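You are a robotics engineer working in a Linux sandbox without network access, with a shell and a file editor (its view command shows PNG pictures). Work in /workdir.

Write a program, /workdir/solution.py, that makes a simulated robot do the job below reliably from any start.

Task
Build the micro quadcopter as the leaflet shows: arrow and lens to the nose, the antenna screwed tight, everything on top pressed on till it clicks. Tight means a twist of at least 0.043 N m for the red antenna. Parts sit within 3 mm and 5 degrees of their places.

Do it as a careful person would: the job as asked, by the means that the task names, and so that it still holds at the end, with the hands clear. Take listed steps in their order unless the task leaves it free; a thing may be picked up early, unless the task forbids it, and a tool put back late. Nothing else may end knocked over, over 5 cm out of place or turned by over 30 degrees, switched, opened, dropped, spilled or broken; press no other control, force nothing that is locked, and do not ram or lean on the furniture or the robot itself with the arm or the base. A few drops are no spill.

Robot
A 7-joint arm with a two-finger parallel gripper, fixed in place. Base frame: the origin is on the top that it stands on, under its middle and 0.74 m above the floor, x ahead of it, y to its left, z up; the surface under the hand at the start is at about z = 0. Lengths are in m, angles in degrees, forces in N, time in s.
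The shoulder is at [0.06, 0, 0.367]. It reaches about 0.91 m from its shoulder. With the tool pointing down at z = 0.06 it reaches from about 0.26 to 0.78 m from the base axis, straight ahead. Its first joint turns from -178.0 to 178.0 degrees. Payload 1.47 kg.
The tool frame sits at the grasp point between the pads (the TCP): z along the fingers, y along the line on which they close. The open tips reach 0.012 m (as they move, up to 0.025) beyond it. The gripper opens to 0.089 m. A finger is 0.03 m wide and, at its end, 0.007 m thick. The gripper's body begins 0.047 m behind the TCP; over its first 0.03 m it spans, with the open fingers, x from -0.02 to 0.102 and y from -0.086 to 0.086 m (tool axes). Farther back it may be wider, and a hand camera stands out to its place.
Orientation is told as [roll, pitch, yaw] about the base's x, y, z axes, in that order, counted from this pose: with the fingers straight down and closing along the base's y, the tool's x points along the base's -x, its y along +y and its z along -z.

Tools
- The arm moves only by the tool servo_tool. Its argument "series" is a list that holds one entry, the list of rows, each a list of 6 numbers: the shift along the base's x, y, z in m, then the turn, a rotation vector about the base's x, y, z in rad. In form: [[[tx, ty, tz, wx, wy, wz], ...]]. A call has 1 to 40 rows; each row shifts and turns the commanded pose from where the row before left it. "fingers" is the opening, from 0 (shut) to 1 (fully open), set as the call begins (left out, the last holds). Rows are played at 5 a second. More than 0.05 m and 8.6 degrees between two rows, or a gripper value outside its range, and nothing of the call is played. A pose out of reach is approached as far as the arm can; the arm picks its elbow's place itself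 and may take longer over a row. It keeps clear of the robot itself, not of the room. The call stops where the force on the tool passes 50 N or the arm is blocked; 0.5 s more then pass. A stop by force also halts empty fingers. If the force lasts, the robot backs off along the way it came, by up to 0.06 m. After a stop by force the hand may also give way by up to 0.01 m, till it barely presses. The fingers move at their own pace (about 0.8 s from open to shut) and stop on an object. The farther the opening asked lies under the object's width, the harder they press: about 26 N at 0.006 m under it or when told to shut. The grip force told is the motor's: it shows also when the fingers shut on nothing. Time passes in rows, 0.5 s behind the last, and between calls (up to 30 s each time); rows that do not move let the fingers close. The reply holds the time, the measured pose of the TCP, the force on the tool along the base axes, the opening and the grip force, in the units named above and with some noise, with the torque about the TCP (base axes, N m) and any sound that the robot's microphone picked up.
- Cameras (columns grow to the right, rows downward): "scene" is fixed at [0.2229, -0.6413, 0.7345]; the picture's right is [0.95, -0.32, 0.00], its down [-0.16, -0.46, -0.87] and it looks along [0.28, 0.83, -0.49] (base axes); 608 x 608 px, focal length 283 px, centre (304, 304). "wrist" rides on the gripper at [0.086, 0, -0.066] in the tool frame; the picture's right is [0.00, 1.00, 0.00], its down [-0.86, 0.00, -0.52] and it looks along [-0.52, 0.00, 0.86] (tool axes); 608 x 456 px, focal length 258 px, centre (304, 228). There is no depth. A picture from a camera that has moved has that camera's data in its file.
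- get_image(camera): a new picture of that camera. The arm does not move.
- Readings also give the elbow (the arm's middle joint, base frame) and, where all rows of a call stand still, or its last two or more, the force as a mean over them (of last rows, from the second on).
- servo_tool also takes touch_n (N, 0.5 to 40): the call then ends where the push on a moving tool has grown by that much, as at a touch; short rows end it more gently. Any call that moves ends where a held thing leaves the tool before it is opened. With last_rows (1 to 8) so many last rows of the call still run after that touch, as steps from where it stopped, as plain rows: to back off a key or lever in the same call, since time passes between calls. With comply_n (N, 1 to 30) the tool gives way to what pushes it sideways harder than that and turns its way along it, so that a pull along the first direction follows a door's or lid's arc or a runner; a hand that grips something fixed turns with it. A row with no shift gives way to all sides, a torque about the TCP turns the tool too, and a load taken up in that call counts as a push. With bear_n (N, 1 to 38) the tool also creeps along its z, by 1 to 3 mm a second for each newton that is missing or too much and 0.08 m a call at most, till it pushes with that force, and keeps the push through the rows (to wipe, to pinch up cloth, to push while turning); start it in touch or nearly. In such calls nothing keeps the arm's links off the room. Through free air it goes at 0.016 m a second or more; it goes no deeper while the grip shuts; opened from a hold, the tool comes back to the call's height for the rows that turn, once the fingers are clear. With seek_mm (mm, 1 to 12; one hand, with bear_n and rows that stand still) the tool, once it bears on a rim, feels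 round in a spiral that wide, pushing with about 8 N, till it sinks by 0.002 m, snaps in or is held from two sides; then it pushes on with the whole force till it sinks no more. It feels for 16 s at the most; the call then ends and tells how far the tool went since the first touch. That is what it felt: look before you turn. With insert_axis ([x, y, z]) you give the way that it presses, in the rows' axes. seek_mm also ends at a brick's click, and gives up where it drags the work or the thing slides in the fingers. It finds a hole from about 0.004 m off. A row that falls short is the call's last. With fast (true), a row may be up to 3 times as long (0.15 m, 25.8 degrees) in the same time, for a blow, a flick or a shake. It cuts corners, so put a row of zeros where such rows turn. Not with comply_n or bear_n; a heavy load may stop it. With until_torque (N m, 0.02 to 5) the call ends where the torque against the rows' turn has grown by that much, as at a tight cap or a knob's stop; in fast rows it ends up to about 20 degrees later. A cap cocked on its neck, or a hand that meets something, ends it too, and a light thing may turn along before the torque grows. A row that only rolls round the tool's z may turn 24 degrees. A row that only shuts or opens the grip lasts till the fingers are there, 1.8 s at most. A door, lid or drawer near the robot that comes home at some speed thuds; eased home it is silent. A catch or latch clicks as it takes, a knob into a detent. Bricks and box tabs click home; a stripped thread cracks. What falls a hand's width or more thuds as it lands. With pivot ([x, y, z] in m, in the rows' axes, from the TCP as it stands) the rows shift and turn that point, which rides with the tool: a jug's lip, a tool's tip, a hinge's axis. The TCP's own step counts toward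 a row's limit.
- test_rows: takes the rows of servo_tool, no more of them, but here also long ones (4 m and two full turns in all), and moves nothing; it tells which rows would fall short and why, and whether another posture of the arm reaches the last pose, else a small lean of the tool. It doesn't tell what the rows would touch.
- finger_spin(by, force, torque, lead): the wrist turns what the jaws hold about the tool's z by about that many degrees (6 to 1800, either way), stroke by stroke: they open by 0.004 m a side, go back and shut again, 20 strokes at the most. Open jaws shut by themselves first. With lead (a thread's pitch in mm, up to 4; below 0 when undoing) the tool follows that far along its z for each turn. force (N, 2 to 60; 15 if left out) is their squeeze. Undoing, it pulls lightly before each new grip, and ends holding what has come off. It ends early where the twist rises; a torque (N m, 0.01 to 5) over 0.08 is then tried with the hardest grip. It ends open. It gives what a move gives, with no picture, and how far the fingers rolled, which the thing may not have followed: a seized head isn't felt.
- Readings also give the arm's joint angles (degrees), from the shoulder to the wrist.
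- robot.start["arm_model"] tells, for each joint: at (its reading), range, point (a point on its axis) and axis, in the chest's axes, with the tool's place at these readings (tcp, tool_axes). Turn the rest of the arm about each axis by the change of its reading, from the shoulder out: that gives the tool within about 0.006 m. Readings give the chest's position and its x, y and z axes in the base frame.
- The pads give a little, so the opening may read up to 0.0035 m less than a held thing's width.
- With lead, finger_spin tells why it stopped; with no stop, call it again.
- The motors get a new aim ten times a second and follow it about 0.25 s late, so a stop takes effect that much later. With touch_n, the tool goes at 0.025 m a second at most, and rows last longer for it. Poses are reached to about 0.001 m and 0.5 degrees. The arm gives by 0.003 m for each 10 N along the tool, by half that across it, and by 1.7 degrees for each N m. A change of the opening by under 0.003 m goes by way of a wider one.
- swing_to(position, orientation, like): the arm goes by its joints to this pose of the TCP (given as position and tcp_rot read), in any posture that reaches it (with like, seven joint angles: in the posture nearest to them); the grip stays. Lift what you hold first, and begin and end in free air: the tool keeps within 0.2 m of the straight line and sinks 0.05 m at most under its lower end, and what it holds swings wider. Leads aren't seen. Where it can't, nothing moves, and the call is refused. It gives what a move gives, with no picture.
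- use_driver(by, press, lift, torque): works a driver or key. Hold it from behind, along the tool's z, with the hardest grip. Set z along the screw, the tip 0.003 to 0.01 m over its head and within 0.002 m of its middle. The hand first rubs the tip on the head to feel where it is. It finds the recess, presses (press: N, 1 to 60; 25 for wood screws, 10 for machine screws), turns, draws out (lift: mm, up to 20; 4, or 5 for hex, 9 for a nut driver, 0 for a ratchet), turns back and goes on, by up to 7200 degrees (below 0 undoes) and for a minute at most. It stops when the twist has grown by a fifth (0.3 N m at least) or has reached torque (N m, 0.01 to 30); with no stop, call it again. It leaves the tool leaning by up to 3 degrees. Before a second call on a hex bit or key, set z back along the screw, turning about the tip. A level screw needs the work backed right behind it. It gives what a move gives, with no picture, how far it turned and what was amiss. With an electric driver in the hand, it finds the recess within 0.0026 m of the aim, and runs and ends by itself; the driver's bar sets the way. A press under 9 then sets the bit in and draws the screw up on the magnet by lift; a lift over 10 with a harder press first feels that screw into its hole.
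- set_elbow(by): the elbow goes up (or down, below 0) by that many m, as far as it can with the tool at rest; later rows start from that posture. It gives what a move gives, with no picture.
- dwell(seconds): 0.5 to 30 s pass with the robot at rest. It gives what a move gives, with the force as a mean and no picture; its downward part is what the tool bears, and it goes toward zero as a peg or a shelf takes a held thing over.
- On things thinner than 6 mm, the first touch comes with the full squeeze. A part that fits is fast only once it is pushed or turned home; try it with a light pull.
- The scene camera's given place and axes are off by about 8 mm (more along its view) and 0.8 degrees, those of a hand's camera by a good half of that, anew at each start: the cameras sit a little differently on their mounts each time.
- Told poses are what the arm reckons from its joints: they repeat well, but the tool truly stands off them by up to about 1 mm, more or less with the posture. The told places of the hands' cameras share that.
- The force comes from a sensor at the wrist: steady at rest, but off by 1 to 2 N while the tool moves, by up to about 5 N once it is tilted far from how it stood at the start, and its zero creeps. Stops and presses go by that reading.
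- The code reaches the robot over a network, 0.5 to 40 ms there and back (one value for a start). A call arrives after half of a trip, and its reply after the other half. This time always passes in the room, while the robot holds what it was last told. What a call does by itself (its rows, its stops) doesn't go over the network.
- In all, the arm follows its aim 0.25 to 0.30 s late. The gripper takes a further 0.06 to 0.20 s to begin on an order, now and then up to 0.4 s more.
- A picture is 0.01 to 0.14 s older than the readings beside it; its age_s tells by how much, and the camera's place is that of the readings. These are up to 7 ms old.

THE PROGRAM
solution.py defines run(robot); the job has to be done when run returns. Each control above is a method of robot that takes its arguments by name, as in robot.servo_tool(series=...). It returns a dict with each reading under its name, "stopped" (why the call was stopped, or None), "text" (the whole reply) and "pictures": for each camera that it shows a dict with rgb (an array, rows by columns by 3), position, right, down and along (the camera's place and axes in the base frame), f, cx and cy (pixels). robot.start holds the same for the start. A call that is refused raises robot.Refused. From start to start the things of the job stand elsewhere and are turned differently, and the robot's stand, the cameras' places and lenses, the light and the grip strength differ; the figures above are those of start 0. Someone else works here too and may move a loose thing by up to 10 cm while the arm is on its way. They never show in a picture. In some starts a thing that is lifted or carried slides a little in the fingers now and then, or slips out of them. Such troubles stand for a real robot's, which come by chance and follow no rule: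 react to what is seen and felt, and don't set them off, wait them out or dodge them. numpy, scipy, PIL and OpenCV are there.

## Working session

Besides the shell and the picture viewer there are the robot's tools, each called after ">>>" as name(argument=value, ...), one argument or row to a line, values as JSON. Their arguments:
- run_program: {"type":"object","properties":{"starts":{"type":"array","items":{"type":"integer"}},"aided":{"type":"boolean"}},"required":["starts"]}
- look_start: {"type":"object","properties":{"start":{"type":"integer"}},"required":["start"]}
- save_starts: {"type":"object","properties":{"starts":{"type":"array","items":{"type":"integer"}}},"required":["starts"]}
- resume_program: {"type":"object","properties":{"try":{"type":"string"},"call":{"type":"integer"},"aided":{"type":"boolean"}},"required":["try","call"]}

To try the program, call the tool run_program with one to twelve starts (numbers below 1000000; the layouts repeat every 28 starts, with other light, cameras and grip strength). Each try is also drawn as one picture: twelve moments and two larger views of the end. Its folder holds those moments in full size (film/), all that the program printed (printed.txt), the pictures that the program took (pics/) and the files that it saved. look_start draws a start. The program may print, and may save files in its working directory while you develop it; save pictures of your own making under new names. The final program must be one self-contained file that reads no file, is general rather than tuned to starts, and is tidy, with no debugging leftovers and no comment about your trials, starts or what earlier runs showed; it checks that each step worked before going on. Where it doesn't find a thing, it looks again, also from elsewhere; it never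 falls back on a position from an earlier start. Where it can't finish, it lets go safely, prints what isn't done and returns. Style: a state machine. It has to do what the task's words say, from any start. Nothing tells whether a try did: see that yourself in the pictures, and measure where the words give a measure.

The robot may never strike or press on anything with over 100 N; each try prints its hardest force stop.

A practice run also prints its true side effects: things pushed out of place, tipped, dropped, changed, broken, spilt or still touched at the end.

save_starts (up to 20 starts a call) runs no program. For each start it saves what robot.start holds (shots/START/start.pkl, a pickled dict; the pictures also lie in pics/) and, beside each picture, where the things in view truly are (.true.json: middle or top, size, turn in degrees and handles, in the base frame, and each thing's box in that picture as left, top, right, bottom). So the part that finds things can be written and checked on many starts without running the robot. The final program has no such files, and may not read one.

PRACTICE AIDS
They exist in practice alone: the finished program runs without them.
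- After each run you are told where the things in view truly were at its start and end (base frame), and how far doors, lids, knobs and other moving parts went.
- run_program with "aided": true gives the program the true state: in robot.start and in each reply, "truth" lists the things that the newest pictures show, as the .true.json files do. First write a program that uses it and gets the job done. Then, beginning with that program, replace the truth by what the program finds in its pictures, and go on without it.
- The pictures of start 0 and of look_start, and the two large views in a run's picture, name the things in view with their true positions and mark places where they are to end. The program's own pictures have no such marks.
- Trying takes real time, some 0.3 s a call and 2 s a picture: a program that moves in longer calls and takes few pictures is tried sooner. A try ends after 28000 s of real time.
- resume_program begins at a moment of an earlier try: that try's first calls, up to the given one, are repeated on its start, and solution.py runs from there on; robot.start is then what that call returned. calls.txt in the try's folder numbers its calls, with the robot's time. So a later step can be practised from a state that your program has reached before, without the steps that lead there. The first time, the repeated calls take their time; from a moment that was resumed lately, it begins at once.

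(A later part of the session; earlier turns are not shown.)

View /workdir/runs/031_start84/film.png

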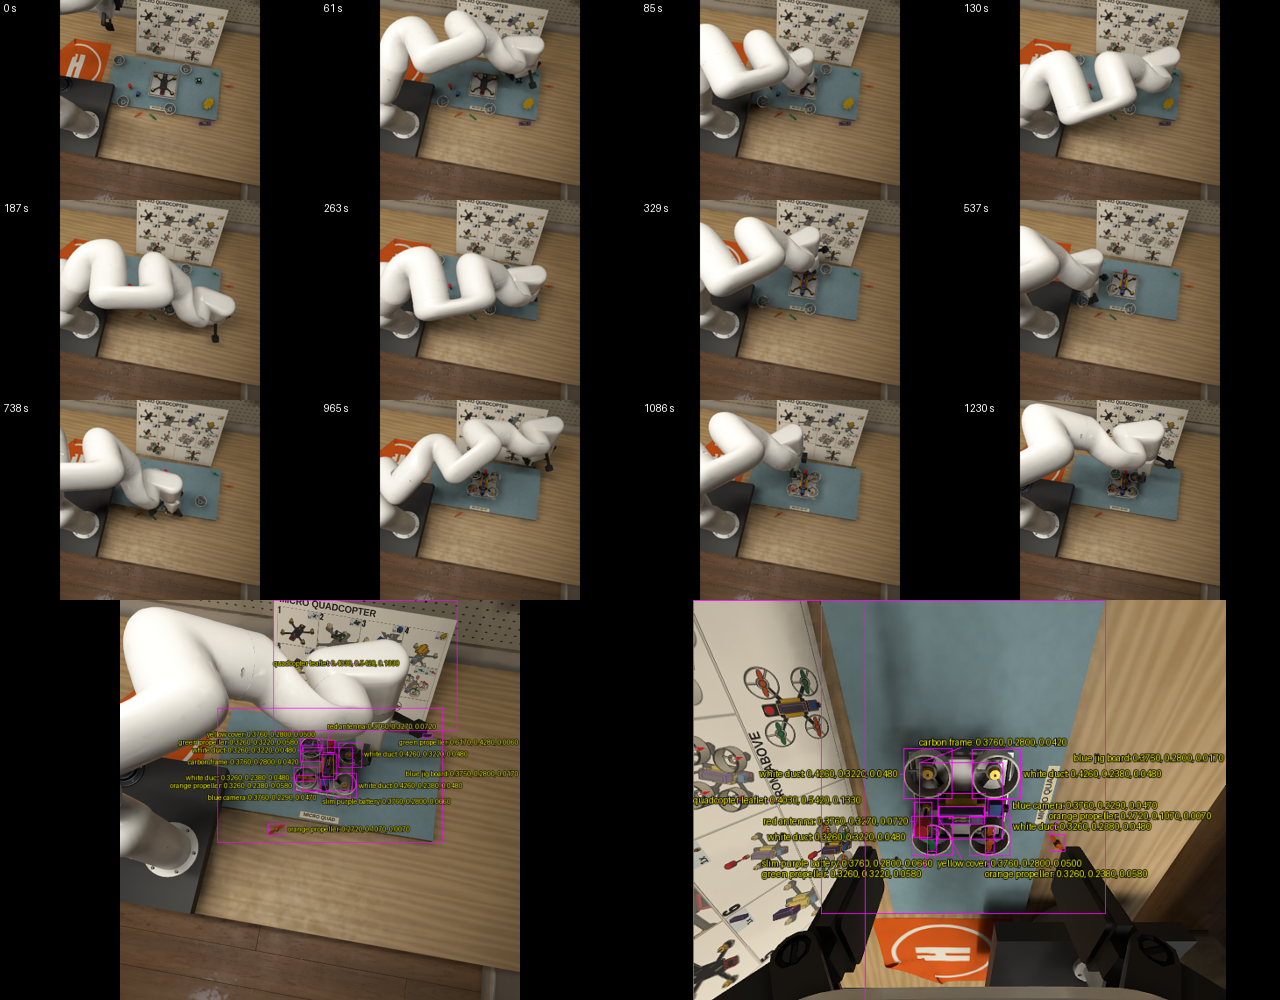

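```bash
cd /workdir && cp -r src tmp/src_031 && wc -l src/*.py && cat build.sh mk.sh && ls runs | tail -15
```

```text
   312 src/a_geometry.py
    70 src/b_models.py
   260 src/c_vision.py
   117 src/d_search.py
   156 src/e_arm.py
   158 src/f_parts.py
   337 src/g_room.py
   324 src/h_planner.py
   514 src/i_builder.py
  2248 total
#!/bin/sh
cd /workdir; cat src/[a-z]_*.py > dev/prog.py
#!/bin/sh
# traced development build
cd /workdir; ./build.sh; cat dev/prog.py dev/trace.py > solution.py; python -c "import solution"
028_start66
029_start60
030_start57
031_start75
031_start76
031_start77
031_start78
031_start79
031_start80
031_start82
031_start83
031_start84
031_start88
031_start93
031_start94
```

```bash
cd /workdir && cat src/g_room.py
```

```text
# -------------------------------------------------------------------------------------------- room

BOARD_HALF, BOARD_TOP = np.array([.29, .14]), .018
NEST_HALF, NEST_TOP = np.array([.072, .069]), .026
LEAFLET_HALF, LEAFLET_HEIGHT = np.array([.21, .0965]), .265
ROBOT_BOXES = [((-.3, -.139, .066), (.146, .222, .104)), ((-.3, -.12, 0), (.11, .18, .1)),
               ((-.03, -.09, 0), (.15, .09, .45))]
CELL = .002
PLANE = grid(np.arange(-260, 260) * CELL, np.arange(-200, 130) * CELL, [0]).reshape(520, -1, 3)
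STRIP = PLANE[90:-90, 165:225]


def find_board(views):
    """The frame's rough pose, from the blue board that it stands on. Its tail is put away from the robot."""
    cell, cells = .006, np.arange(-150, 151)
    floor = grid(cells * cell, cells * cell, [BOARD_TOP]).reshape(len(cells), -1, 3)
    evidence = np.zeros(floor.shape[:2], np.float32)
    for view in views:
        rgb = cv2.GaussianBlur(view.rgb, (0, 0), 1)
        blueness = (rgb[..., 1:].mean(2) - rgb[..., 0]) / (rgb.mean(2) + 20)
        ahead = transform(inverse(view.camera), floor)[..., 2] > .05
        evidence += ahead * view.sample(view.project(floor), ramp(blueness, .04, .1) - ramp(-blueness, .12, .2) / 2)
    best, found = -np.inf, None
    for heading in turn(Z, np.arange(0, 180, 3)):
        local = abs(floor[90:-90, 90:-90] @ heading[:3, :3])[..., :2]
        beyond = (local - BOARD_HALF).max(-1)
        stencil = np.where(beyond < 0, 1. * (local.max(-1) > .06), -1. * (beyond < .03))
        response = cv2.filter2D(evidence, -1, stencil, borderType=cv2.BORDER_CONSTANT)
        if response.max() > best:
            best, found = response.max(), shift(floor.reshape(-1, 3)[response.argmax()]) @ heading
    facing = found[:3, 1] @ origin(found) > 0
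    return found @ shift((NEST_TOP - BOARD_TOP) * Z) @ turn(Z, 0 if facing else 180)


class Room:
    """The jig, the leaflet, the build as far as it has come, and the parts that lie about."""

    def __init__(self, frame):
        self.frame = self.jig = frame
        self.leaflet = frame @ shift((0, .27, -NEST_TOP))
        self.frame_shape = Shape(frame_shape())
        self.jig_shape = Shape(jig_shape())
        self.built, self.loose, self.dismissed = [], [], []

    def ground(self, points, widen=0.):
        """Distance from the table, the board and the floor of the nest."""
        local = transform(inverse(self.jig), points)
        slabs = [box_distance(local, (*(-half - widen), -1), (*(half + widen), top - NEST_TOP))
                 for half, top in ((BOARD_HALF, BOARD_TOP), (NEST_HALF, NEST_TOP))]
        return np.minimum.reduce([points[..., 2], *slabs])

    def ground_height(self, points):
        local = abs(transform(inverse(self.jig), points))[..., :2]
        return np.select([(local < NEST_HALF).all(-1), (local < BOARD_HALF).all(-1)], [NEST_TOP, BOARD_TOP], 0)

    def backdrop(self, points):
        """Distance from the leaflet and the wall behind it."""
        x, y, z = np.moveaxis(abs(transform(inverse(self.leaflet), points)), -1, 0)
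        slope = .94 * (y - LEAFLET_HALF[1] * (1 - z / LEAFLET_HEIGHT))
        leaflet = np.maximum(np.maximum(x - LEAFLET_HALF[0], z - LEAFLET_HEIGHT), slope) - .006
        return np.minimum(leaflet, .32 - transform(inverse(self.jig), points)[..., 1])

    def furniture(self, points):
        """Distance from the backdrop and the robot's own stand."""
        return np.minimum.reduce([self.backdrop(points), *[box_distance(points, *box) for box in ROBOT_BOXES]])

    def clearance(self, points):
        return np.minimum(self.ground(points, 1.5 * MM), self.furniture(points))

    def bodies(self, but=None):
        """The frame and the parts, seated or loose, as (shape, pose)."""
        parts = [(item.kind.shape, item.pose) for item in self.built + self.loose if item is not but]
        return [(self.frame_shape, self.frame), *parts]

    def build(self):
        """The frame and the seated parts, as (shape, pose)."""
        return self.bodies()[:1 + len(self.built)]

    def move_frame(self, frame):
        for item in self.built:
            item.pose = frame @ inverse(self.frame) @ item.pose
        self.frame = frame

    def strays(self):
        """The loose parts that lie on the build, or in a ring."""
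        return [item for item in self.loose
                if self.on_build(item.centre[None])[0] or any(ring.encircles(item) for ring in self.loose)]

    def hindrance(self, blocked):
        """The nearest part that can be taken away from beside this one, or None.

        Of the seated parts only an empty duct comes off without disturbing the rest.
        """
        movable = [item for item in self.loose if item is not blocked]
        if blocked in self.strays():
            movable += [ring for ring in self.built if ring.kind.rim and not any(map(ring.encircles, self.built))]
        tree = KDTree(blocked.cloud)
        gaps = {item: tree.query(item.cloud)[0].min() + .02 * item.trouble for item in movable}
        return min((item for item in gaps if gaps[item] < .05), key=gaps.get, default=None)

    def obstacles(self, but=None):
        """Points on everything small. A row: place, and the gap to keep from it."""
        gaps = [MM, MM] + [MM if item in self.built else 2 * MM if item.near else 6 * MM
                           for item in self.built + self.loose if item is not but]
        return np.vstack([np.c_[transform(at, shape.cloud), np.full(len(shape.cloud), gap)]
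                          for (shape, at), gap in zip([(self.jig_shape, self.jig)] + self.bodies(but), gaps)])

    def perch(self, turned=0):
        """A pose of the tool high over the frame, its camera's side turned from pointing away from the robot."""
        centre = origin(self.frame)
        return shift([*centre[:2], .34]) @ turn(Z, azimuth(centre) + 180 + turned) @ FINGERS_DOWN

    def in_sight(self, eye, point):
        return self.furniture(np.linspace(eye, point, 30)[:-1]).min() > -.004

    def find_frame(self, view):
        """Fits the frame near where it is thought to be; returns how well it matched."""
        self.frame, score = locate(self.frame_shape, Sight(view), self.frame, FLAT)
        self.jig = self.frame
        return score

    def fit_frame(self, near, wide):
        """Fits the frame, either way round, and the camera's mount. Returns the mount and the worst near match."""
        sights = [Sight(view) for view in near + wide if view.shows(origin(self.frame)[None])[0]]
        self.jig, mount = calibrate(self.frame_shape, sights, self.frame)
        for view in near + wide:
            view.mount = mount
        fits = [(frame, min(agreement(self.frame_shape, [Sight(view)], frame[None], True)[0] for view in near))
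                for frame in self.jig @ turn(Z, [0, 180])]
        self.frame, score = best_fit(fits)
        return mount, score

    def follow_frame(self, views):
        """Moves the frame to where the pictures show it, if it has shifted. Returns whether they show it."""
        shape, sights = self.frame_shape, [Sight(view, self.build()[1:]) for view in views]
        offsets = np.linspace(-.024, .024, 7)
        poses = shift(grid(offsets, offsets, [0]))[:, None] @ self.frame @ turn(Z, np.arange(-20, 21, 10))
        poses = refine(shape, sights, poses.reshape(-1, 4, 4), (8, 6, 4, 3, 2), LEVEL)
        poses = distinct(poses, agreement(shape, sights, poses), 4, 3)
        frame, score = best_fit(polish(shape, sights, p) for p in poses)
        unmoved = agreement(shape, sights, self.frame[None], True)[0]
        if score > max(unmoved + .08, MATCH - .1):
            self.move_frame(frame)
            return True
        return unmoved > MATCH / 2

    def find_leaflet(self, views):
        """Fits the leaflet's face by the paper along its foot and its sides."""
        def border(inset):
            x, up = LEAFLET_HALF[0] - inset, np.linspace(.05, .6, 20)
            face = np.vstack([grid(np.linspace(-x, x, 60), [inset / LEAFLET_HEIGHT]), grid([-x, x], up)])
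            return np.c_[face[:, 0], LEAFLET_HALF[1] * (face[:, 1] - 1), LEAFLET_HEIGHT * face[:, 1]]

        papers = [likeness(view.rgb, COLOURS.index('white')) for view in views]
        self.leaflet = self.jig @ shift((0, .27, -NEST_TOP))
        for size, inset in ((.012, .01), (.003, .005)):
            trials = size * grid(np.arange(-12, 13), np.arange(-4, 5), [0])
            poses = (self.leaflet @ shift(trials)[:, None] @ turn(Z, np.arange(-4, 5) * size * 200)).reshape(-1, 4, 4)
            score = 0
            for view, paper in zip(views, papers):
                inner, outer = (view.project(transform(poses, border(side * inset))) for side in (1, -1))
                shown = view.sample(inner, view.free) * view.sample(outer, view.free)
                score += (shown * (view.sample(inner, paper) - view.sample(outer, paper))).sum(1)
            self.leaflet = poses[score.argmax()]

    def blobs(self, kind, view):
        """Yields the points of a plane over the ground, with how far each is amid a patch of the kind's colour."""
        patch = kind.shape.patch(kind.colour)
        size = np.clip(.75 * np.sqrt(patch[:, :2].var(0).sum()), .006, .016) / CELL
        floor = transform(self.jig, PLANE)
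        floor[..., 2] = self.ground_height(floor)
        for height in {.01, max(.01, patch[:, 2].mean().round(2))}:
            pixels = view.project(floor + height * Z)
            colour = likeness(view.sample(pixels), COLOURS.index(kind.colour)) ** 2 * view.sample(pixels, view.free)
            _, labels, boxes, _ = cv2.connectedComponentsWithStats(np.uint8(colour > .3))
            broad = (boxes[:, 2:4].max(1) * CELL > 2.6 * kind.shape.radius + .01)[labels] & (labels > 0)
            colour *= np.where(cv2.dilate(np.uint8(broad), np.ones((7, 7))), .15, 1)
            yield floor + height * Z, cv2.GaussianBlur(colour, (0, 0), size) - cv2.GaussianBlur(colour, (0, 0), 2.5 * size)

    def rings(self, kind, view):
        """Yields the points of planes, with how far each is the centre of a bright rim like the kind's.

        The planes are those of a rim over the table, over the board, and leaning on each edge of the board.
        """
        off_rim = norm(grid(*[np.arange(-20, 21) * CELL] * 2), axis=1).reshape(41, 41) - kind.rim
        sharp, soft = (np.exp(-.5 * (off_rim / width) ** 2) for width in (.002, .007))
        ridges = ramp(cv2.morphologyEx(view.rgb.mean(2), cv2.MORPH_TOPHAT, np.ones((7, 7))), 4, 25)
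        ridges = cv2.GaussianBlur(ridges * likeness(view.rgb, COLOURS.index(kind.colour)) * view.free, (0, 0), .8)
        board = self.jig @ shift((BOARD_TOP - NEST_TOP) * Z)
        slopes = [(board @ turn(Z, 90 * side) @ shift(-BOARD_HALF[1 - side % 2] * Y) @ turn(X, 27), STRIP)
                  for side in range(4)]
        for base, plane in [(board @ shift(-BOARD_TOP * Z), PLANE), (board, PLANE), *slopes]:
            points = transform(base, plane + kind.shape.corners[:, 2].max() * Z)
            flat = view.sample(view.project(points), ridges)
            yield points, 3 * (cv2.filter2D(flat, -1, sharp / sharp.sum() - soft / soft.sum()) - .1)

    def spots(self, kind, views):
        """Places where a picture may show a part of this kind, the likeliest first."""
        found = []
        for view in views:
            for points, strength in chain(self.rings(kind, view) if kind.rim else (), self.blobs(kind, view)):
                strength *= np.where(self.on_build(points), .3, 1)
                strength *= ramp(view.camera[2, 3] / norm(points - origin(view.camera), axis=-1), .45, .7)
                peaks = (strength >= cv2.dilate(strength, np.ones((11, 11)))) & (strength > .015)
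                found += [spot for spot in zip(strength[peaks], points[peaks])
                          if self.in_sight(origin(view.camera), spot[1])]
        return [point for _, point in sorted(found, key=lambda spot: -spot[0])]

    def on_build(self, points):
        return (abs(transform(inverse(self.frame), points))[..., :2] < (.085, .08)).all(-1)

    def implausible(self, shape, poses):
        """A penalty for poses that sink into the ground or float above it; on the build a part may lie higher."""
        gap = self.ground(transform(poses, shape.cloud[::3])).min(-1)
        return .15 * ramp(np.where(self.on_build(origin(poses @ shift(shape.middle))), -gap, abs(gap)), .001, .005)

    def unfounded(self, shape, at):
        """A penalty for a pose over the build that is a seated part's, sinks into the build or rests on nothing."""
        cloud = transform(at, shape.cloud)
        if not self.on_build(cloud.mean(0)[None])[0]:
            return 0
        if any(item.kind.shape is shape and apart(item.pose, at)[0] < .006 for item in self.built):
            return 1
        solid = [(self.jig_shape, self.jig)] + self.build()
        gaps = np.min([self.ground(cloud)] + [body.distance(transform(inverse(p), cloud)) for body, p in solid], 0)
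        return .25 * max(ramp(gaps.min(), .002, .005), ramp((gaps < -MM).mean(), .02, .06))

    def laid_flat(self, kind, rough):
        """The pose in which the part would lie flat on the ground, if rough is near one."""
        ups = np.array(kind.rests) @ rough[:3, :3].T
        up, centre = ups[ups[:, 2].argmax()], origin(rough @ shift(kind.shape.middle))
        flat = shift(centre) @ align(up, Z) @ shift(-centre) @ rough
        points = transform(flat, kind.shape.corners)
        gap = (points[:, 2] - self.ground_height(points)).min()
        return shift(-gap * Z) @ flat if angle_between(up, Z) < 13 and abs(gap) < .006 else None

    def settle(self, kind, sights, fit):
        """Lays a fitted part flat unless that matches the pictures clearly worse."""
        flat = self.laid_flat(kind, fit[0])
        if flat is not None:
            flat, score = polish(kind.shape, sights, flat, FLAT)
            if score > fit[1] - .04:
                return flat, score
        return fit

    def sights(self, views, point, but=None):
        """The views that show this point, the nearest first."""
        hiding = [(shape, at) for shape, at in self.bodies(but) if norm(origin(at) - point) < .12]
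        views = [v for v in views if v.shows(point[None])[0] and self.in_sight(origin(v.camera), point)]
        return [Sight(v, hiding=hiding) for v in sorted(views, key=lambda v: norm(origin(v.camera) - point))]

    def lying_at(self, kind, point):
        """The poses in which a part may lie flat on the ground under point."""
        spins = turn(Z, np.arange(0, 360 / kind.symmetry, 30))
        poses = np.concatenate([spins @ align(rest, Z) for rest in kind.rests]) @ shift(-kind.shape.middle)
        heights = self.ground_height(point) - transform(poses, kind.shape.corners)[..., 2].min(1)
        return shift(point * (1, 1, 0) + np.outer(heights, Z)) @ poses

    def identify(self, kind, sights, point, earlier=()):
        """How a part of this kind may lie near point, perhaps as it did earlier: (pose, score), the best first."""
        if not sights:
            return [(shift(point), 0)]
        likely = np.array([*self.lying_at(kind, point), *earlier])
        fits = search(kind, sights, point, likely, partial(self.implausible, kind.shape))
        top = max(score for _, score in fits)
        fits = [self.settle(kind, sights, fit) if fit[1] > max(top - .15, .2) else fit for fit in fits]
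        fits = read_label(kind.shape, sights, [(p, score - self.unfounded(kind.shape, p)) for p, score in fits])
        fits.sort(key=lambda fit: -fit[1])
        penalty = .35 * blending(kind.shape, kind.colour, sights, fits[0][0])
        return [(fitted, score - penalty) for fitted, score in fits]

    def doubt(self, item):
        """A penalty for a part seen from afar: in an odd attitude, in the furniture, or where there was none."""
        upright = (np.array(item.kind.rests) @ item.pose[:3, :3].T)[:, 2].max()
        mistakes = sum(other.kind is item.kind and norm(other.centre - item.centre) < .03 for other in self.dismissed)
        return .15 * ((upright < .75) + mistakes) + (self.furniture(item.centre[None])[0] < -.004)

    def discover(self, kind, count, views):
        """Adds parts of this kind that the views show to the loose ones, until count are known."""
        apart_by = max(kind.shape.radius * .9, .02)
        known = [item.centre for item in self.loose if item.kind is kind]
        missing, found = count - len(known), []
        known += [item.centre for item in self.built if item.kind is kind]
        tried, limit = list(known), len(known) + len(self.dismissed) + 2 * count + 6
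        for point in self.spots(kind, views) if missing > 0 else []:
            sights = self.sights(views, point)[:2]
            if not sights or any(norm((point - other)[:2]) < apart_by for other in tried):
                continue
            item = Item(kind, *self.identify(kind, sights, point)[0], near=False)
            item.score -= self.doubt(item)
            tried.append(point)
            if item.score > MATCH - .1 and all(norm(item.centre - other) > apart_by / 2 for other in known):
                found.append(item)
                known.append(item.centre)
                tried.append(item.centre)
            if sum(item.score > MATCH + .1 for item in found) >= missing or len(tried) > limit + len(found):
                break
        self.loose += sorted(found, key=lambda item: -item.score)[:max(missing, 0)]

    def dismiss(self, item):
        self.loose.remove(item)
        self.dismissed.append(item)

    def refresh(self, views, target):
        """Measures the parts around target anew, and drops those that are gone."""
        for item in [i for i in self.loose if i is not target and norm(i.centre - target.centre) < .12]:
            sights = self.sights(views, item.centre, item)
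            if len(sights) < 2:
                continue
            fit = self.settle(item.kind, sights, polish(item.kind.shape, sights, item.pose, reaches=(4, 2.5, 1.5)))
            if fit[1] < MATCH + .15:
                fit = self.identify(item.kind, sights, item.centre, [item.pose])[0]
            if fit[1] > MATCH - .1:
                (item.pose, item.score), item.near = fit, True
            else:
                self.loose.remove(item)

    def confirm(self, item, view, earlier):
        """Whether a last picture shows the part where it was measured. If so, it adds to the measurement."""
        shape, hiding = item.kind.shape, self.bodies(but=item)[1:]
        if view.shows(item.cloud).mean() < .3:
            return True
        fitted, score = polish(shape, [Sight(view, hiding=hiding)], item.pose, (.001, .001, .0005, .01, .01, .03))
        if score < MATCH - .1 or apart(fitted @ shift(shape.middle), item.pose @ shift(shape.middle))[0] > .003:
            return False
        sights = [Sight(v, hiding=hiding) for v in (view, *earlier)]
        item.pose = self.settle(item.kind, sights, polish(shape, sights, item.pose))[0]
        return True

    def on_seat(self, item, views, clicked):
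        """Whether the pictures show the part at its pose, which is its seat. A click makes up for a poor sight."""
        sights = [Sight(view, hiding=self.bodies(but=item)) for view in views]
        fitted, score = polish(item.kind.shape, sights, item.pose, (.0005, .0005, .003, .02, .02, .05), (4, 3, 2, 1.5))
        off, turned = apart(fitted, item.pose)
        return score > MATCH - .15 * clicked and off < (.004 if clicked else .002) and turned < 5 + 3 * clicked
```

```bash
cd /workdir && cat src/i_builder.py
```

```text
# ----------------------------------------------------------------------------------- state machine

NEAR, WIDE = .175, .33
TWIST, THREAD_MM = .058, .7
ENGAGED = .003
MOST_TRIES = 24
ROCKING = MM * np.array([(0, 0, 1.5), (3, 0, 1.5), (-3, 0, 1.5), (0, 3, 1.5), (0, -3, 1.5)])
NUDGES = MM * np.array([(0, 0, 0), (0, 0, 0), (1.3, 0, 0), (-1.3, 0, 0), (0, 1, 0), (0, -1, 0)])


class State(Enum):
    FIND_FRAME = auto()
    REFIND_FRAME = auto()
    SURVEY = auto()
    CHOOSE = auto()
    INSPECT = auto()
    GRIP = auto()
    SEAT = auto()
    SCREW = auto()
    CHECK = auto()
    REFASTEN = auto()
    UNFASTEN = auto()
    SET_DOWN = auto()
    FIND_FALLEN = auto()
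    FINISH = auto()


class Slip(Setback):
    """The held part has left the fingers."""


class Builder:
    """Each state is the method of the same name, which returns the state to go to."""

    def __init__(self, robot):
        self.robot, self.arm = robot, Arm(robot)
        self.steps = list(leaflet_steps())   # those that are still to do
        self.room = self.item = self.plan = None
        self.hold = None       # the held part's pose in the tool's frame
        self.views = []        # the latest pictures of the part in hand
        self.failed = []       # the tool poses of grips that didn't work
        self.tries = self.surveys = 0
        self.snaps = 0         # the snaps heard before the fingers last closed on a part
        self.tight = False     # whether the antenna has taken the full twist
        self.jolted = False    # whether the hand has worked on the build since the frame was last seen in place
        self.clearing = False  # whether the part in hand is only taken out of another one's way
        self.lost_catches = 0  # those that have let go and could not be closed again

    def run(self, state=State.FIND_FRAME):
        while state is not State.FINISH and self.tries <= MOST_TRIES:
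            try:
                state = getattr(self, state.name.lower())()
            except (Setback, self.robot.Refused) as trouble:
                print(f'{state.name}: {trouble}')
                state = self.recover(trouble)
        self.finish()

    def recover(self, trouble):
        self.tries += 1
        if self.room is None:
            return State.FIND_FRAME
        if isinstance(trouble, Slip):
            return State.FIND_FALLEN
        return State.CHOOSE if self.hold is None else State.SET_DOWN

    @property
    def step(self):
        return self.steps[0]

    @property
    def clicked(self):
        return self.arm.snaps > self.snaps

    @property
    def open_catches(self):
        due = sum(item.kind.joint is Joint.CATCH for item in self.room.built)
        return due - self.arm.snaps + len(self.arm.pops)

    def needed(self, kind):
        return sum(step.kind is kind for step in self.steps)

    def due(self, item):
        """Whether a part is to go on now."""
        return not self.clearing and any(step.kind is item.kind for step in self.steps[:1])

    def step_of(self, item, steps):
        """The one of these steps on whose seat a part is."""
        return min((step for step in steps if step.kind is item.kind),
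                   key=lambda step: apart(self.room.frame @ step.seat, item.pose)[0])

    def planner(self):
        return Planner(self.arm, self.room, self.item)

    # moves

    def move(self, poses, stride=.04, **options):
        """Follows the poses and returns why that was stopped, if it was. Notices a part that slips out."""
        stopped = self.arm.follow(poses, stride, **options)
        if self.hold is not None and ('left the tool' in str(stopped) or self.arm.opening < self.plan.width - .006):
            self.item.pose, self.hold = self.arm.tool @ self.hold, None
            raise Slip(f'the {self.item.kind.name} slipped out of the fingers')
        return stopped

    def rise(self, height, stride=.01, **options):
        return self.move([shift(height * Z) @ self.arm.tool], stride, **options)

    def take_route(self, goals, opening=None):
        """Goes to the first of the goals to which there is a clear way; returns whether there was one."""
        planner = Planner(self.arm, self.room, self.item if self.hold is not None else None)
        options = {} if opening is None else {'fingers': opening / FULL_OPENING}
        for goal in islice(goals, 6):
            way = planner.route(goal, max(opening or 0, self.arm.opening), self.hold)
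            if way:
                if self.move(way, **options):
                    self.rise(.03, touch_n=10)
                    raise Setback('the arm was stopped on its way')
                return True
        return False

    def travel(self, goals, opening=None):
        if self.arm.contortion > 35:
            self.arm.raise_elbow()
        if self.arm.contortion > 50:
            self.straighten()
        if not self.take_route(goals, opening):
            self.rise(.02, touch_n=5)
            raise Setback('no clear way')

    def straighten(self):
        """Lifts the hand high over the frame, where the arm can swing back into its usual posture."""
        turns = sorted(range(-150, 151, 60), key=lambda turned: abs(turned - heading(self.arm.tool)))
        if not self.take_route(map(self.room.perch, turns)):
            self.rise(max(.3 - self.arm.tool[2, 3], .01), .02, touch_n=5)
        self.arm.swing(self.room.perch())

    def arrive(self, goal, stride, touch):
        """Goes straight to goal, feeling its way; returns how far short of it the tool came to rest."""
        for _ in range(2):
            if self.move([goal], stride, touch_n=touch) or apart(self.arm.tool, goal)[0] < 1.2 * MM:
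                break
        return apart(self.arm.tool, goal)[0]

    def close_on_part(self):
        """Takes the planned grip from where the hand waits."""
        item, plan = self.item, self.plan
        tool = item.pose @ plan.tool
        if self.arm.objection([tool]):
            raise Setback(f'the arm does not reach the {item.kind.name}')
        self.snaps = self.arm.snaps
        self.jolted |= self.room.on_build(item.centre[None])[0]
        arrived = self.arrive(tool, .005, 4) < .003
        if arrived:
            self.arm.set_opening(0)
        if not arrived or abs(self.arm.opening - plan.width) > max(.3 * plan.width * plan.askew, .0035):
            self.arm.set_opening(plan.opening)
            self.move([shift(plan.way) @ tool], .01)
            raise Setback(f'the fingers missed the {item.kind.name}')
        if plan.askew:
            plan.width = min(plan.width, self.arm.opening)
        off = inverse(self.arm.tool) @ tool
        self.hold = shift(-origin(off)[1] * Y) @ off @ inverse(plan.tool)

    def grip_seated(self):
        self.plan = next(self.planner().grips(self.item, slant_cost), None)
        if self.plan is None:
            raise Setback(f'there is no grip on the seated {self.item.kind.name}')
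        self.arm.set_opening(self.plan.opening)
        self.travel([shift(self.plan.way) @ self.item.pose @ self.plan.tool])
        self.close_on_part()

    def height_over(self, seat):
        return (self.arm.tool @ self.hold)[2, 3] - (self.room.frame @ seat)[2, 3]

    def press(self, seat, most):
        """Pushes the held part down in short steps, giving way sideways, until it clicks or the push is at most."""
        unloaded = self.arm.force
        for _ in range(40):
            push = self.arm.force - unloaded
            if self.clicked or push[2] > (most if self.height_over(seat) < .0045 else min(most, 10)):
                break
            self.arm.urge(MM * np.r_[.1 * push[:2], -.7])
        if push[2] > 3.5:
            self.arm.urge(origin(self.arm.tool) - origin(self.arm.aim))

    def let_go(self, opening, way):
        self.item.pose, self.hold = self.arm.tool @ self.hold, None
        self.arm.set_opening(opening)
        self.move([shift(way) @ self.arm.tool], .01)

    # looking

    def look_at(self, target, distance, earlier=()):
        self.travel(self.planner().viewpoints(target, distance, earlier), FULL_OPENING)
        return self.arm.look()

    def look_around(self, target, distance, count):
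        views = []
        for _ in range(count):
            views.append(self.look_at(target, distance, views))
        return views

    def look_over(self):
        """Pictures of the whole work place, taken from other places each time."""
        self.item, views = None, []
        shifts = [(0, -.07, .05), (.07, .05, -.11), (-.06, -.14, 0)]
        along, *across = shifts[self.surveys % len(shifts)]
        self.surveys += 1
        for k, x in enumerate(np.linspace(-.28, .28, 5) + along):
            target = origin(self.room.jig @ shift((x, across[k % 2], -.01)))
            with suppress(Setback):
                views.append(self.look_at(target, WIDE, views[-1:] if self.surveys > 1 else ()))
        return views

    def discover(self, views):
        for kind in dict.fromkeys(step.kind for step in self.steps):
            self.room.discover(kind, self.needed(kind), views)

    def measure_hold(self, view):
        """Fits the held part in the picture; returns how far it has moved in the fingers, and turned."""
        guesses = [self.hold, inverse(self.plan.held)] if self.plan.askew else [self.hold]
        hold, score = best_fit(fit_in_hand(self.item.kind.shape, view, guess) for guess in guesses)
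        moved, turned = apart(self.hold, hold)
        if score < (MATCH / 2 if moved < 1.5 * MM else MATCH - .12):
            raise Setback(f'the {self.item.kind.name} is not in the fingers as it should be')
        self.hold = hold
        return moved, turned

    def measure_frame(self, view):
        room = self.room
        hiding = room.build()[1:] + [(self.item.kind.shape, view.tool @ self.hold)]
        frame, score = polish(room.frame_shape, [Sight(view, hiding)], room.frame,
                              (.001, .001, .0002, .0003, .0003, .01), (4, 2.5, 1.5, 1.5))
        if score > MATCH - .15:
            room.move_frame(shift((room.frame[2, 3] - frame[2, 3]) * Z) @ frame)

    # states

    def find_frame(self):
        pictures = self.robot.start['pictures']
        if self.tries:
            side = turn(Z, [45, -45, 0, 90, -90][self.tries % 5])
            self.arm.swing(side @ shift((.5, 0, .42)) @ turn(Z, 180) @ FINGERS_DOWN)
            pictures = {name: self.robot.get_image(camera=name)['pictures'][name] for name in pictures}
        room = Room(find_board([View(p, camera_pose(p), 0, np.eye(4)) for p in pictures.values()]))
        self.arm.set_opening(FULL_OPENING)
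        self.arm.swing(room.perch())
        self.arm.balance_white(room.frame)
        top = self.arm.look()
        if room.find_frame(top) < MATCH / 2:
            raise Setback('the frame is not in the picture')
        self.room = room
        try:
            wide = [top] + self.look_over()
            room.find_leaflet(wide)
            near = self.look_around(origin(room.frame) + .01 * Z, NEAR + .01, 3)
            mount, score = room.fit_frame(near, wide)
            if score < MATCH:
                raise Setback('the pictures of the frame disagree')
        except Setback:
            self.room = None
            raise
        self.arm.mount, self.tries = mount, 0
        room.find_leaflet(wide)
        self.discover(wide + near[:1])
        return State.CHOOSE

    def refind_frame(self):
        self.item, views = None, []
        for _ in range(4):
            views.append(self.look_at(origin(self.room.frame) + .01 * Z, NEAR + .01, views))
            if len(views) > 1 and self.room.follow_frame(views[-2:]):
                self.jolted = False
                self.discover(views)
                return State.CHOOSE
        print('The frame has left its nest.')
        return State.FINISH

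    def survey(self):
        self.tries += 2
        self.discover(self.look_over())
        return State.CHOOSE

    def choose(self):
        self.clearing = False
        if self.jolted:
            return State.REFIND_FRAME
        if self.arm.pops and self.open_catches > self.lost_catches:
            return State.REFASTEN
        if not self.steps:
            return State.FINISH
        items = self.room.strays() or [item for item in self.room.loose if item.kind is self.step.kind]
        self.item = max(items, key=lambda item: item.score - item.trouble, default=None)
        return State.INSPECT if items else State.SURVEY

    def inspect(self):
        room, item = self.room, self.item
        self.views = views = []
        fits = [(item.pose, 0)]
        with suppress(Setback):
            views.append(self.look_at(item.centre, NEAR))
            for _ in range(3):
                views.append(self.look_at(item.centre, NEAR, views))
                fits = room.identify(item.kind, room.sights(views, item.centre, item), item.centre, [item.pose])
                if fits[0][1] < MATCH / 2 or not item.kind.in_doubt(fits):
                    break
        found = fits[0][1] > MATCH
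        if found:
            (item.pose, item.score), item.near = fits[0], True
        else:
            room.dismiss(item)
        room.refresh(views, item)
        self.discover(views)
        if not found:
            raise Setback(f'the {item.kind.name} is not where it was seen')
        return State.GRIP if self.clearing or item in (room.strays() or [item]) else State.CHOOSE

    def grip(self):
        room, item = self.room, self.item
        self.clearing |= any(stray is not item for stray in room.strays())
        self.plan = plan = self.planner().grip_for(self.step if self.due(item) else None, self.failed)
        if plan is None:
            return self.make_room()
        self.failed.append(item.pose @ plan.tool)
        item.trouble += .2
        self.arm.set_opening(plan.opening)
        self.travel([shift(plan.way) @ item.pose @ plan.tool])
        if not room.confirm(item, self.arm.look(), self.views):
            self.failed.pop()
            raise Setback(f'the {item.kind.name} has been moved')
        self.close_on_part()
        self.failed.pop()
        if self.clicked:
            self.let_go(plan.opening, plan.way)
            return State.CHECK
        if item.kind.joint is Joint.THREAD and apart(room.frame @ self.step.seat, item.pose)[0] < item.kind.lead:
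            return State.SCREW
        self.move([shift(plan.lift) @ item.pose @ plan.tool], .01)
        self.measure_hold(self.arm.look())
        return State.SEAT if plan.direct else State.SET_DOWN

    def make_room(self):
        """Turns to the part that is nearest to one that can't be gripped. If that is seated, it comes off again."""
        room, blocked = self.room, self.item
        blocked.trouble += .2
        self.item = room.hindrance(blocked) if self.due(blocked) or blocked in room.strays() else None
        if self.item is None:
            raise Setback(f'there is no grip on the {blocked.kind.name}')
        self.tries += 1
        self.clearing = True
        return State.INSPECT if self.item in room.loose else State.UNFASTEN

    def unfasten(self):
        """Takes a seated duct off. It is rocked until its catch lets go, or it would lift the frame as well."""
        room, item, pops = self.room, self.item, len(self.arm.pops)
        item.trouble += .5
        self.grip_seated()
        seated, tool = item.pose, self.arm.tool
        for rocking in ROCKING:
            if len(self.arm.pops) == pops:
                self.move([shift(rocking) @ tool], .001, touch_n=8)
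        if len(self.arm.pops) == pops:
            self.move([tool], .001, touch_n=8)
            self.let_go(self.plan.opening, self.plan.way)
            item.pose = seated
            raise Setback(f'the {item.kind.name} does not come off')
        undone = self.step_of(item, leaflet_steps())
        self.steps = [step for step in leaflet_steps() if step in self.steps or step is undone]
        room.built.remove(item)
        room.loose.append(item)
        self.move(shift([ROCKING[0], STANDOFF * Z]) @ tool, .004)
        return State.SET_DOWN

    def seat(self):
        kind, width = self.step.kind, self.plan.width
        choice = self.planner().seat_for(self.step, inverse(self.hold), width, -1.5 * MM)
        if choice is None:
            raise Setback(f'the {kind.name} cannot go to its seat as it is held')
        seat, way = choice

        def above(height):
            return shift(height * Z) @ self.room.frame @ seat @ inverse(self.hold)

        self.jolted = True
        self.travel([above(kind.lead + .012)])
        for nudge in NUDGES:
            view = self.arm.look()
            moved, turned = self.measure_hold(view)
            if moved > .003 or turned > 6:
                self.tries += 1
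                return State.SEAT
            self.measure_frame(view)
            nudge = shift(self.arm.tool[:3, :3] @ nudge * (1, 1, 0))
            self.arrive(nudge @ above(kind.lead + .002), .004, 3)
            if kind.joint is Joint.THREAD:
                self.move([nudge @ above(-.001)], .001, touch_n=3)
                if self.height_over(seat) < kind.lead - 1.5 * MM:
                    return State.SCREW
            else:
                self.move([nudge @ above(.002)], .001, touch_n=3)
                if self.fasten(seat):
                    self.let_go(width + RELEASE, way)
                    return State.CHECK
            self.rise(kind.lead + .012 - self.height_over(seat), .006)
        raise Setback(f'the {kind.name} does not go onto its seat')

    def fasten(self, seat):
        """Presses the held part home. One that jams just short of it is let fall straight, and pressed again."""
        kind = self.item.kind
        self.press(seat, kind.push)
        engaged = self.height_over(seat) < ENGAGED
        if kind.joint is Joint.PINS:
            return engaged
        if engaged and not self.clicked:
            self.arm.set_opening(self.plan.width + RELEASE)
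            self.arm.set_opening(0)
            self.press(seat, kind.push)
        return self.clicked

    def screw(self):
        """Starts the thread without letting go, then spins the antenna on until it has twice taken the twist."""
        stud, grip_height = origin(self.room.frame @ self.step.seat), self.arm.tool[2, 3]
        turns = np.arange(10, 140, 10)
        self.move(shift(stud - np.outer(turns / 360, THREAD_MM * MM * Z)) @ turn(Z, -turns) @ shift(-stud)
                  @ self.arm.tool, until_torque=1.5 * TWIST)
        self.let_go(self.plan.width + 1.5 * RELEASE, 0 * Z)
        stops = 0
        for degrees in (540, 720, 360, 360, 360, 360, 360):
            self.move([shift([*stud[:2], grip_height]) @ turn(Z, yaw(self.arm.tool)) @ FINGERS_DOWN], .002, touch_n=3)
            stopped = str(self.arm.spin(degrees, torque=TWIST, lead=THREAD_MM, force=15))
            if 'hold nothing' in stopped:
                raise Slip('the antenna has fallen off its stud')
            stops = stops + 1 if 'twist' in stopped else 0
            if stops == 2:
                break
        self.tight = stops == 2
        self.rise(STANDOFF)
        return State.CHECK

    def check(self):
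        room, item = self.room, self.item
        step = self.step_of(item, self.steps)
        seats = room.frame @ step.seats
        item.pose = seats[apart(seats, item.pose)[1].argmin()]
        fast = self.tight if item.kind.joint is Joint.THREAD else self.clicked
        seated = (room.on_seat(item, [self.arm.look()], fast)
                  or room.on_seat(item, self.look_around(item.centre, NEAR, 2), fast))
        if not seated or not (fast or item.kind.joint is Joint.PINS):
            raise Setback(f'the {item.kind.name} is not fast on its seat')
        self.steps.remove(step)
        room.loose.remove(item)
        room.built.append(item)
        self.item, self.failed, self.tries, self.jolted = None, [], 0, False
        return State.CHOOSE

    def refasten(self):
        """Grips and lightly presses the parts around the place where a catch let go, until one clicks."""
        suspects = [item for item in self.room.built if item.kind.joint is Joint.CATCH]
        for self.item in sorted(suspects, key=lambda item: norm(item.centre - self.arm.pops[-1]))[:5]:
            seated = self.item.pose
            with suppress(Setback):
                self.grip_seated()
                self.press(inverse(self.room.frame) @ seated, 4)
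                self.let_go(self.plan.opening, self.plan.way)
            self.item.pose = seated
            if self.open_catches <= self.lost_catches:
                return State.CHOOSE
        self.lost_catches += 1
        return State.CHOOSE

    def set_down(self):
        self.tries += 1
        for _ in range(3):
            tool, way = self.planner().rest_for(inverse(self.hold), self.plan.width)
            self.travel([shift(.025 * Z) @ tool])
            moved = turned = 0
            with suppress(Setback):
                moved, turned = self.measure_hold(self.arm.look())
            if moved < 1.5 * MM and turned < 1.5:
                break
        if not self.move([shift(.003 * Z) @ tool], .004, touch_n=3):
            self.move([shift(-.001 * Z) @ tool], .001, touch_n=2)
        self.let_go(self.plan.width + 2 * RELEASE, way)
        self.item.near, self.failed = False, []
        return State.INSPECT if self.due(self.item) and not self.jolted else State.CHOOSE

    def find_fallen(self):
        below = self.item.centre
        below[2] = self.room.ground_height(below) + .01
        self.room.loose.remove(self.item)
        self.item, self.failed = None, []
        self.rise(.03, touch_n=5)
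        self.discover(self.look_around(below, (NEAR + WIDE) / 2, 2))
        return State.CHOOSE

    def finish(self):
        if self.hold is not None:
            with suppress(Setback, self.robot.Refused):
                self.set_down()
        if self.hold is not None:
            with suppress(Setback):
                self.rise(-self.arm.tool[2, 3], .003, touch_n=3)
                self.let_go(self.plan.width + RELEASE, STANDOFF * Z)
        if self.room:
            with suppress(Setback, self.robot.Refused):
                self.item = None
                self.travel(self.planner().viewpoints(origin(self.room.frame), WIDE, ()), FULL_OPENING)
        undone = [step.kind.name for step in self.steps] + ['a catch that has let go'] * self.lost_catches
        print(f'Not done: {", ".join(undone)}.' if undone else 'The quadcopter is built.')


def run(robot):
    Builder(robot).run()
```

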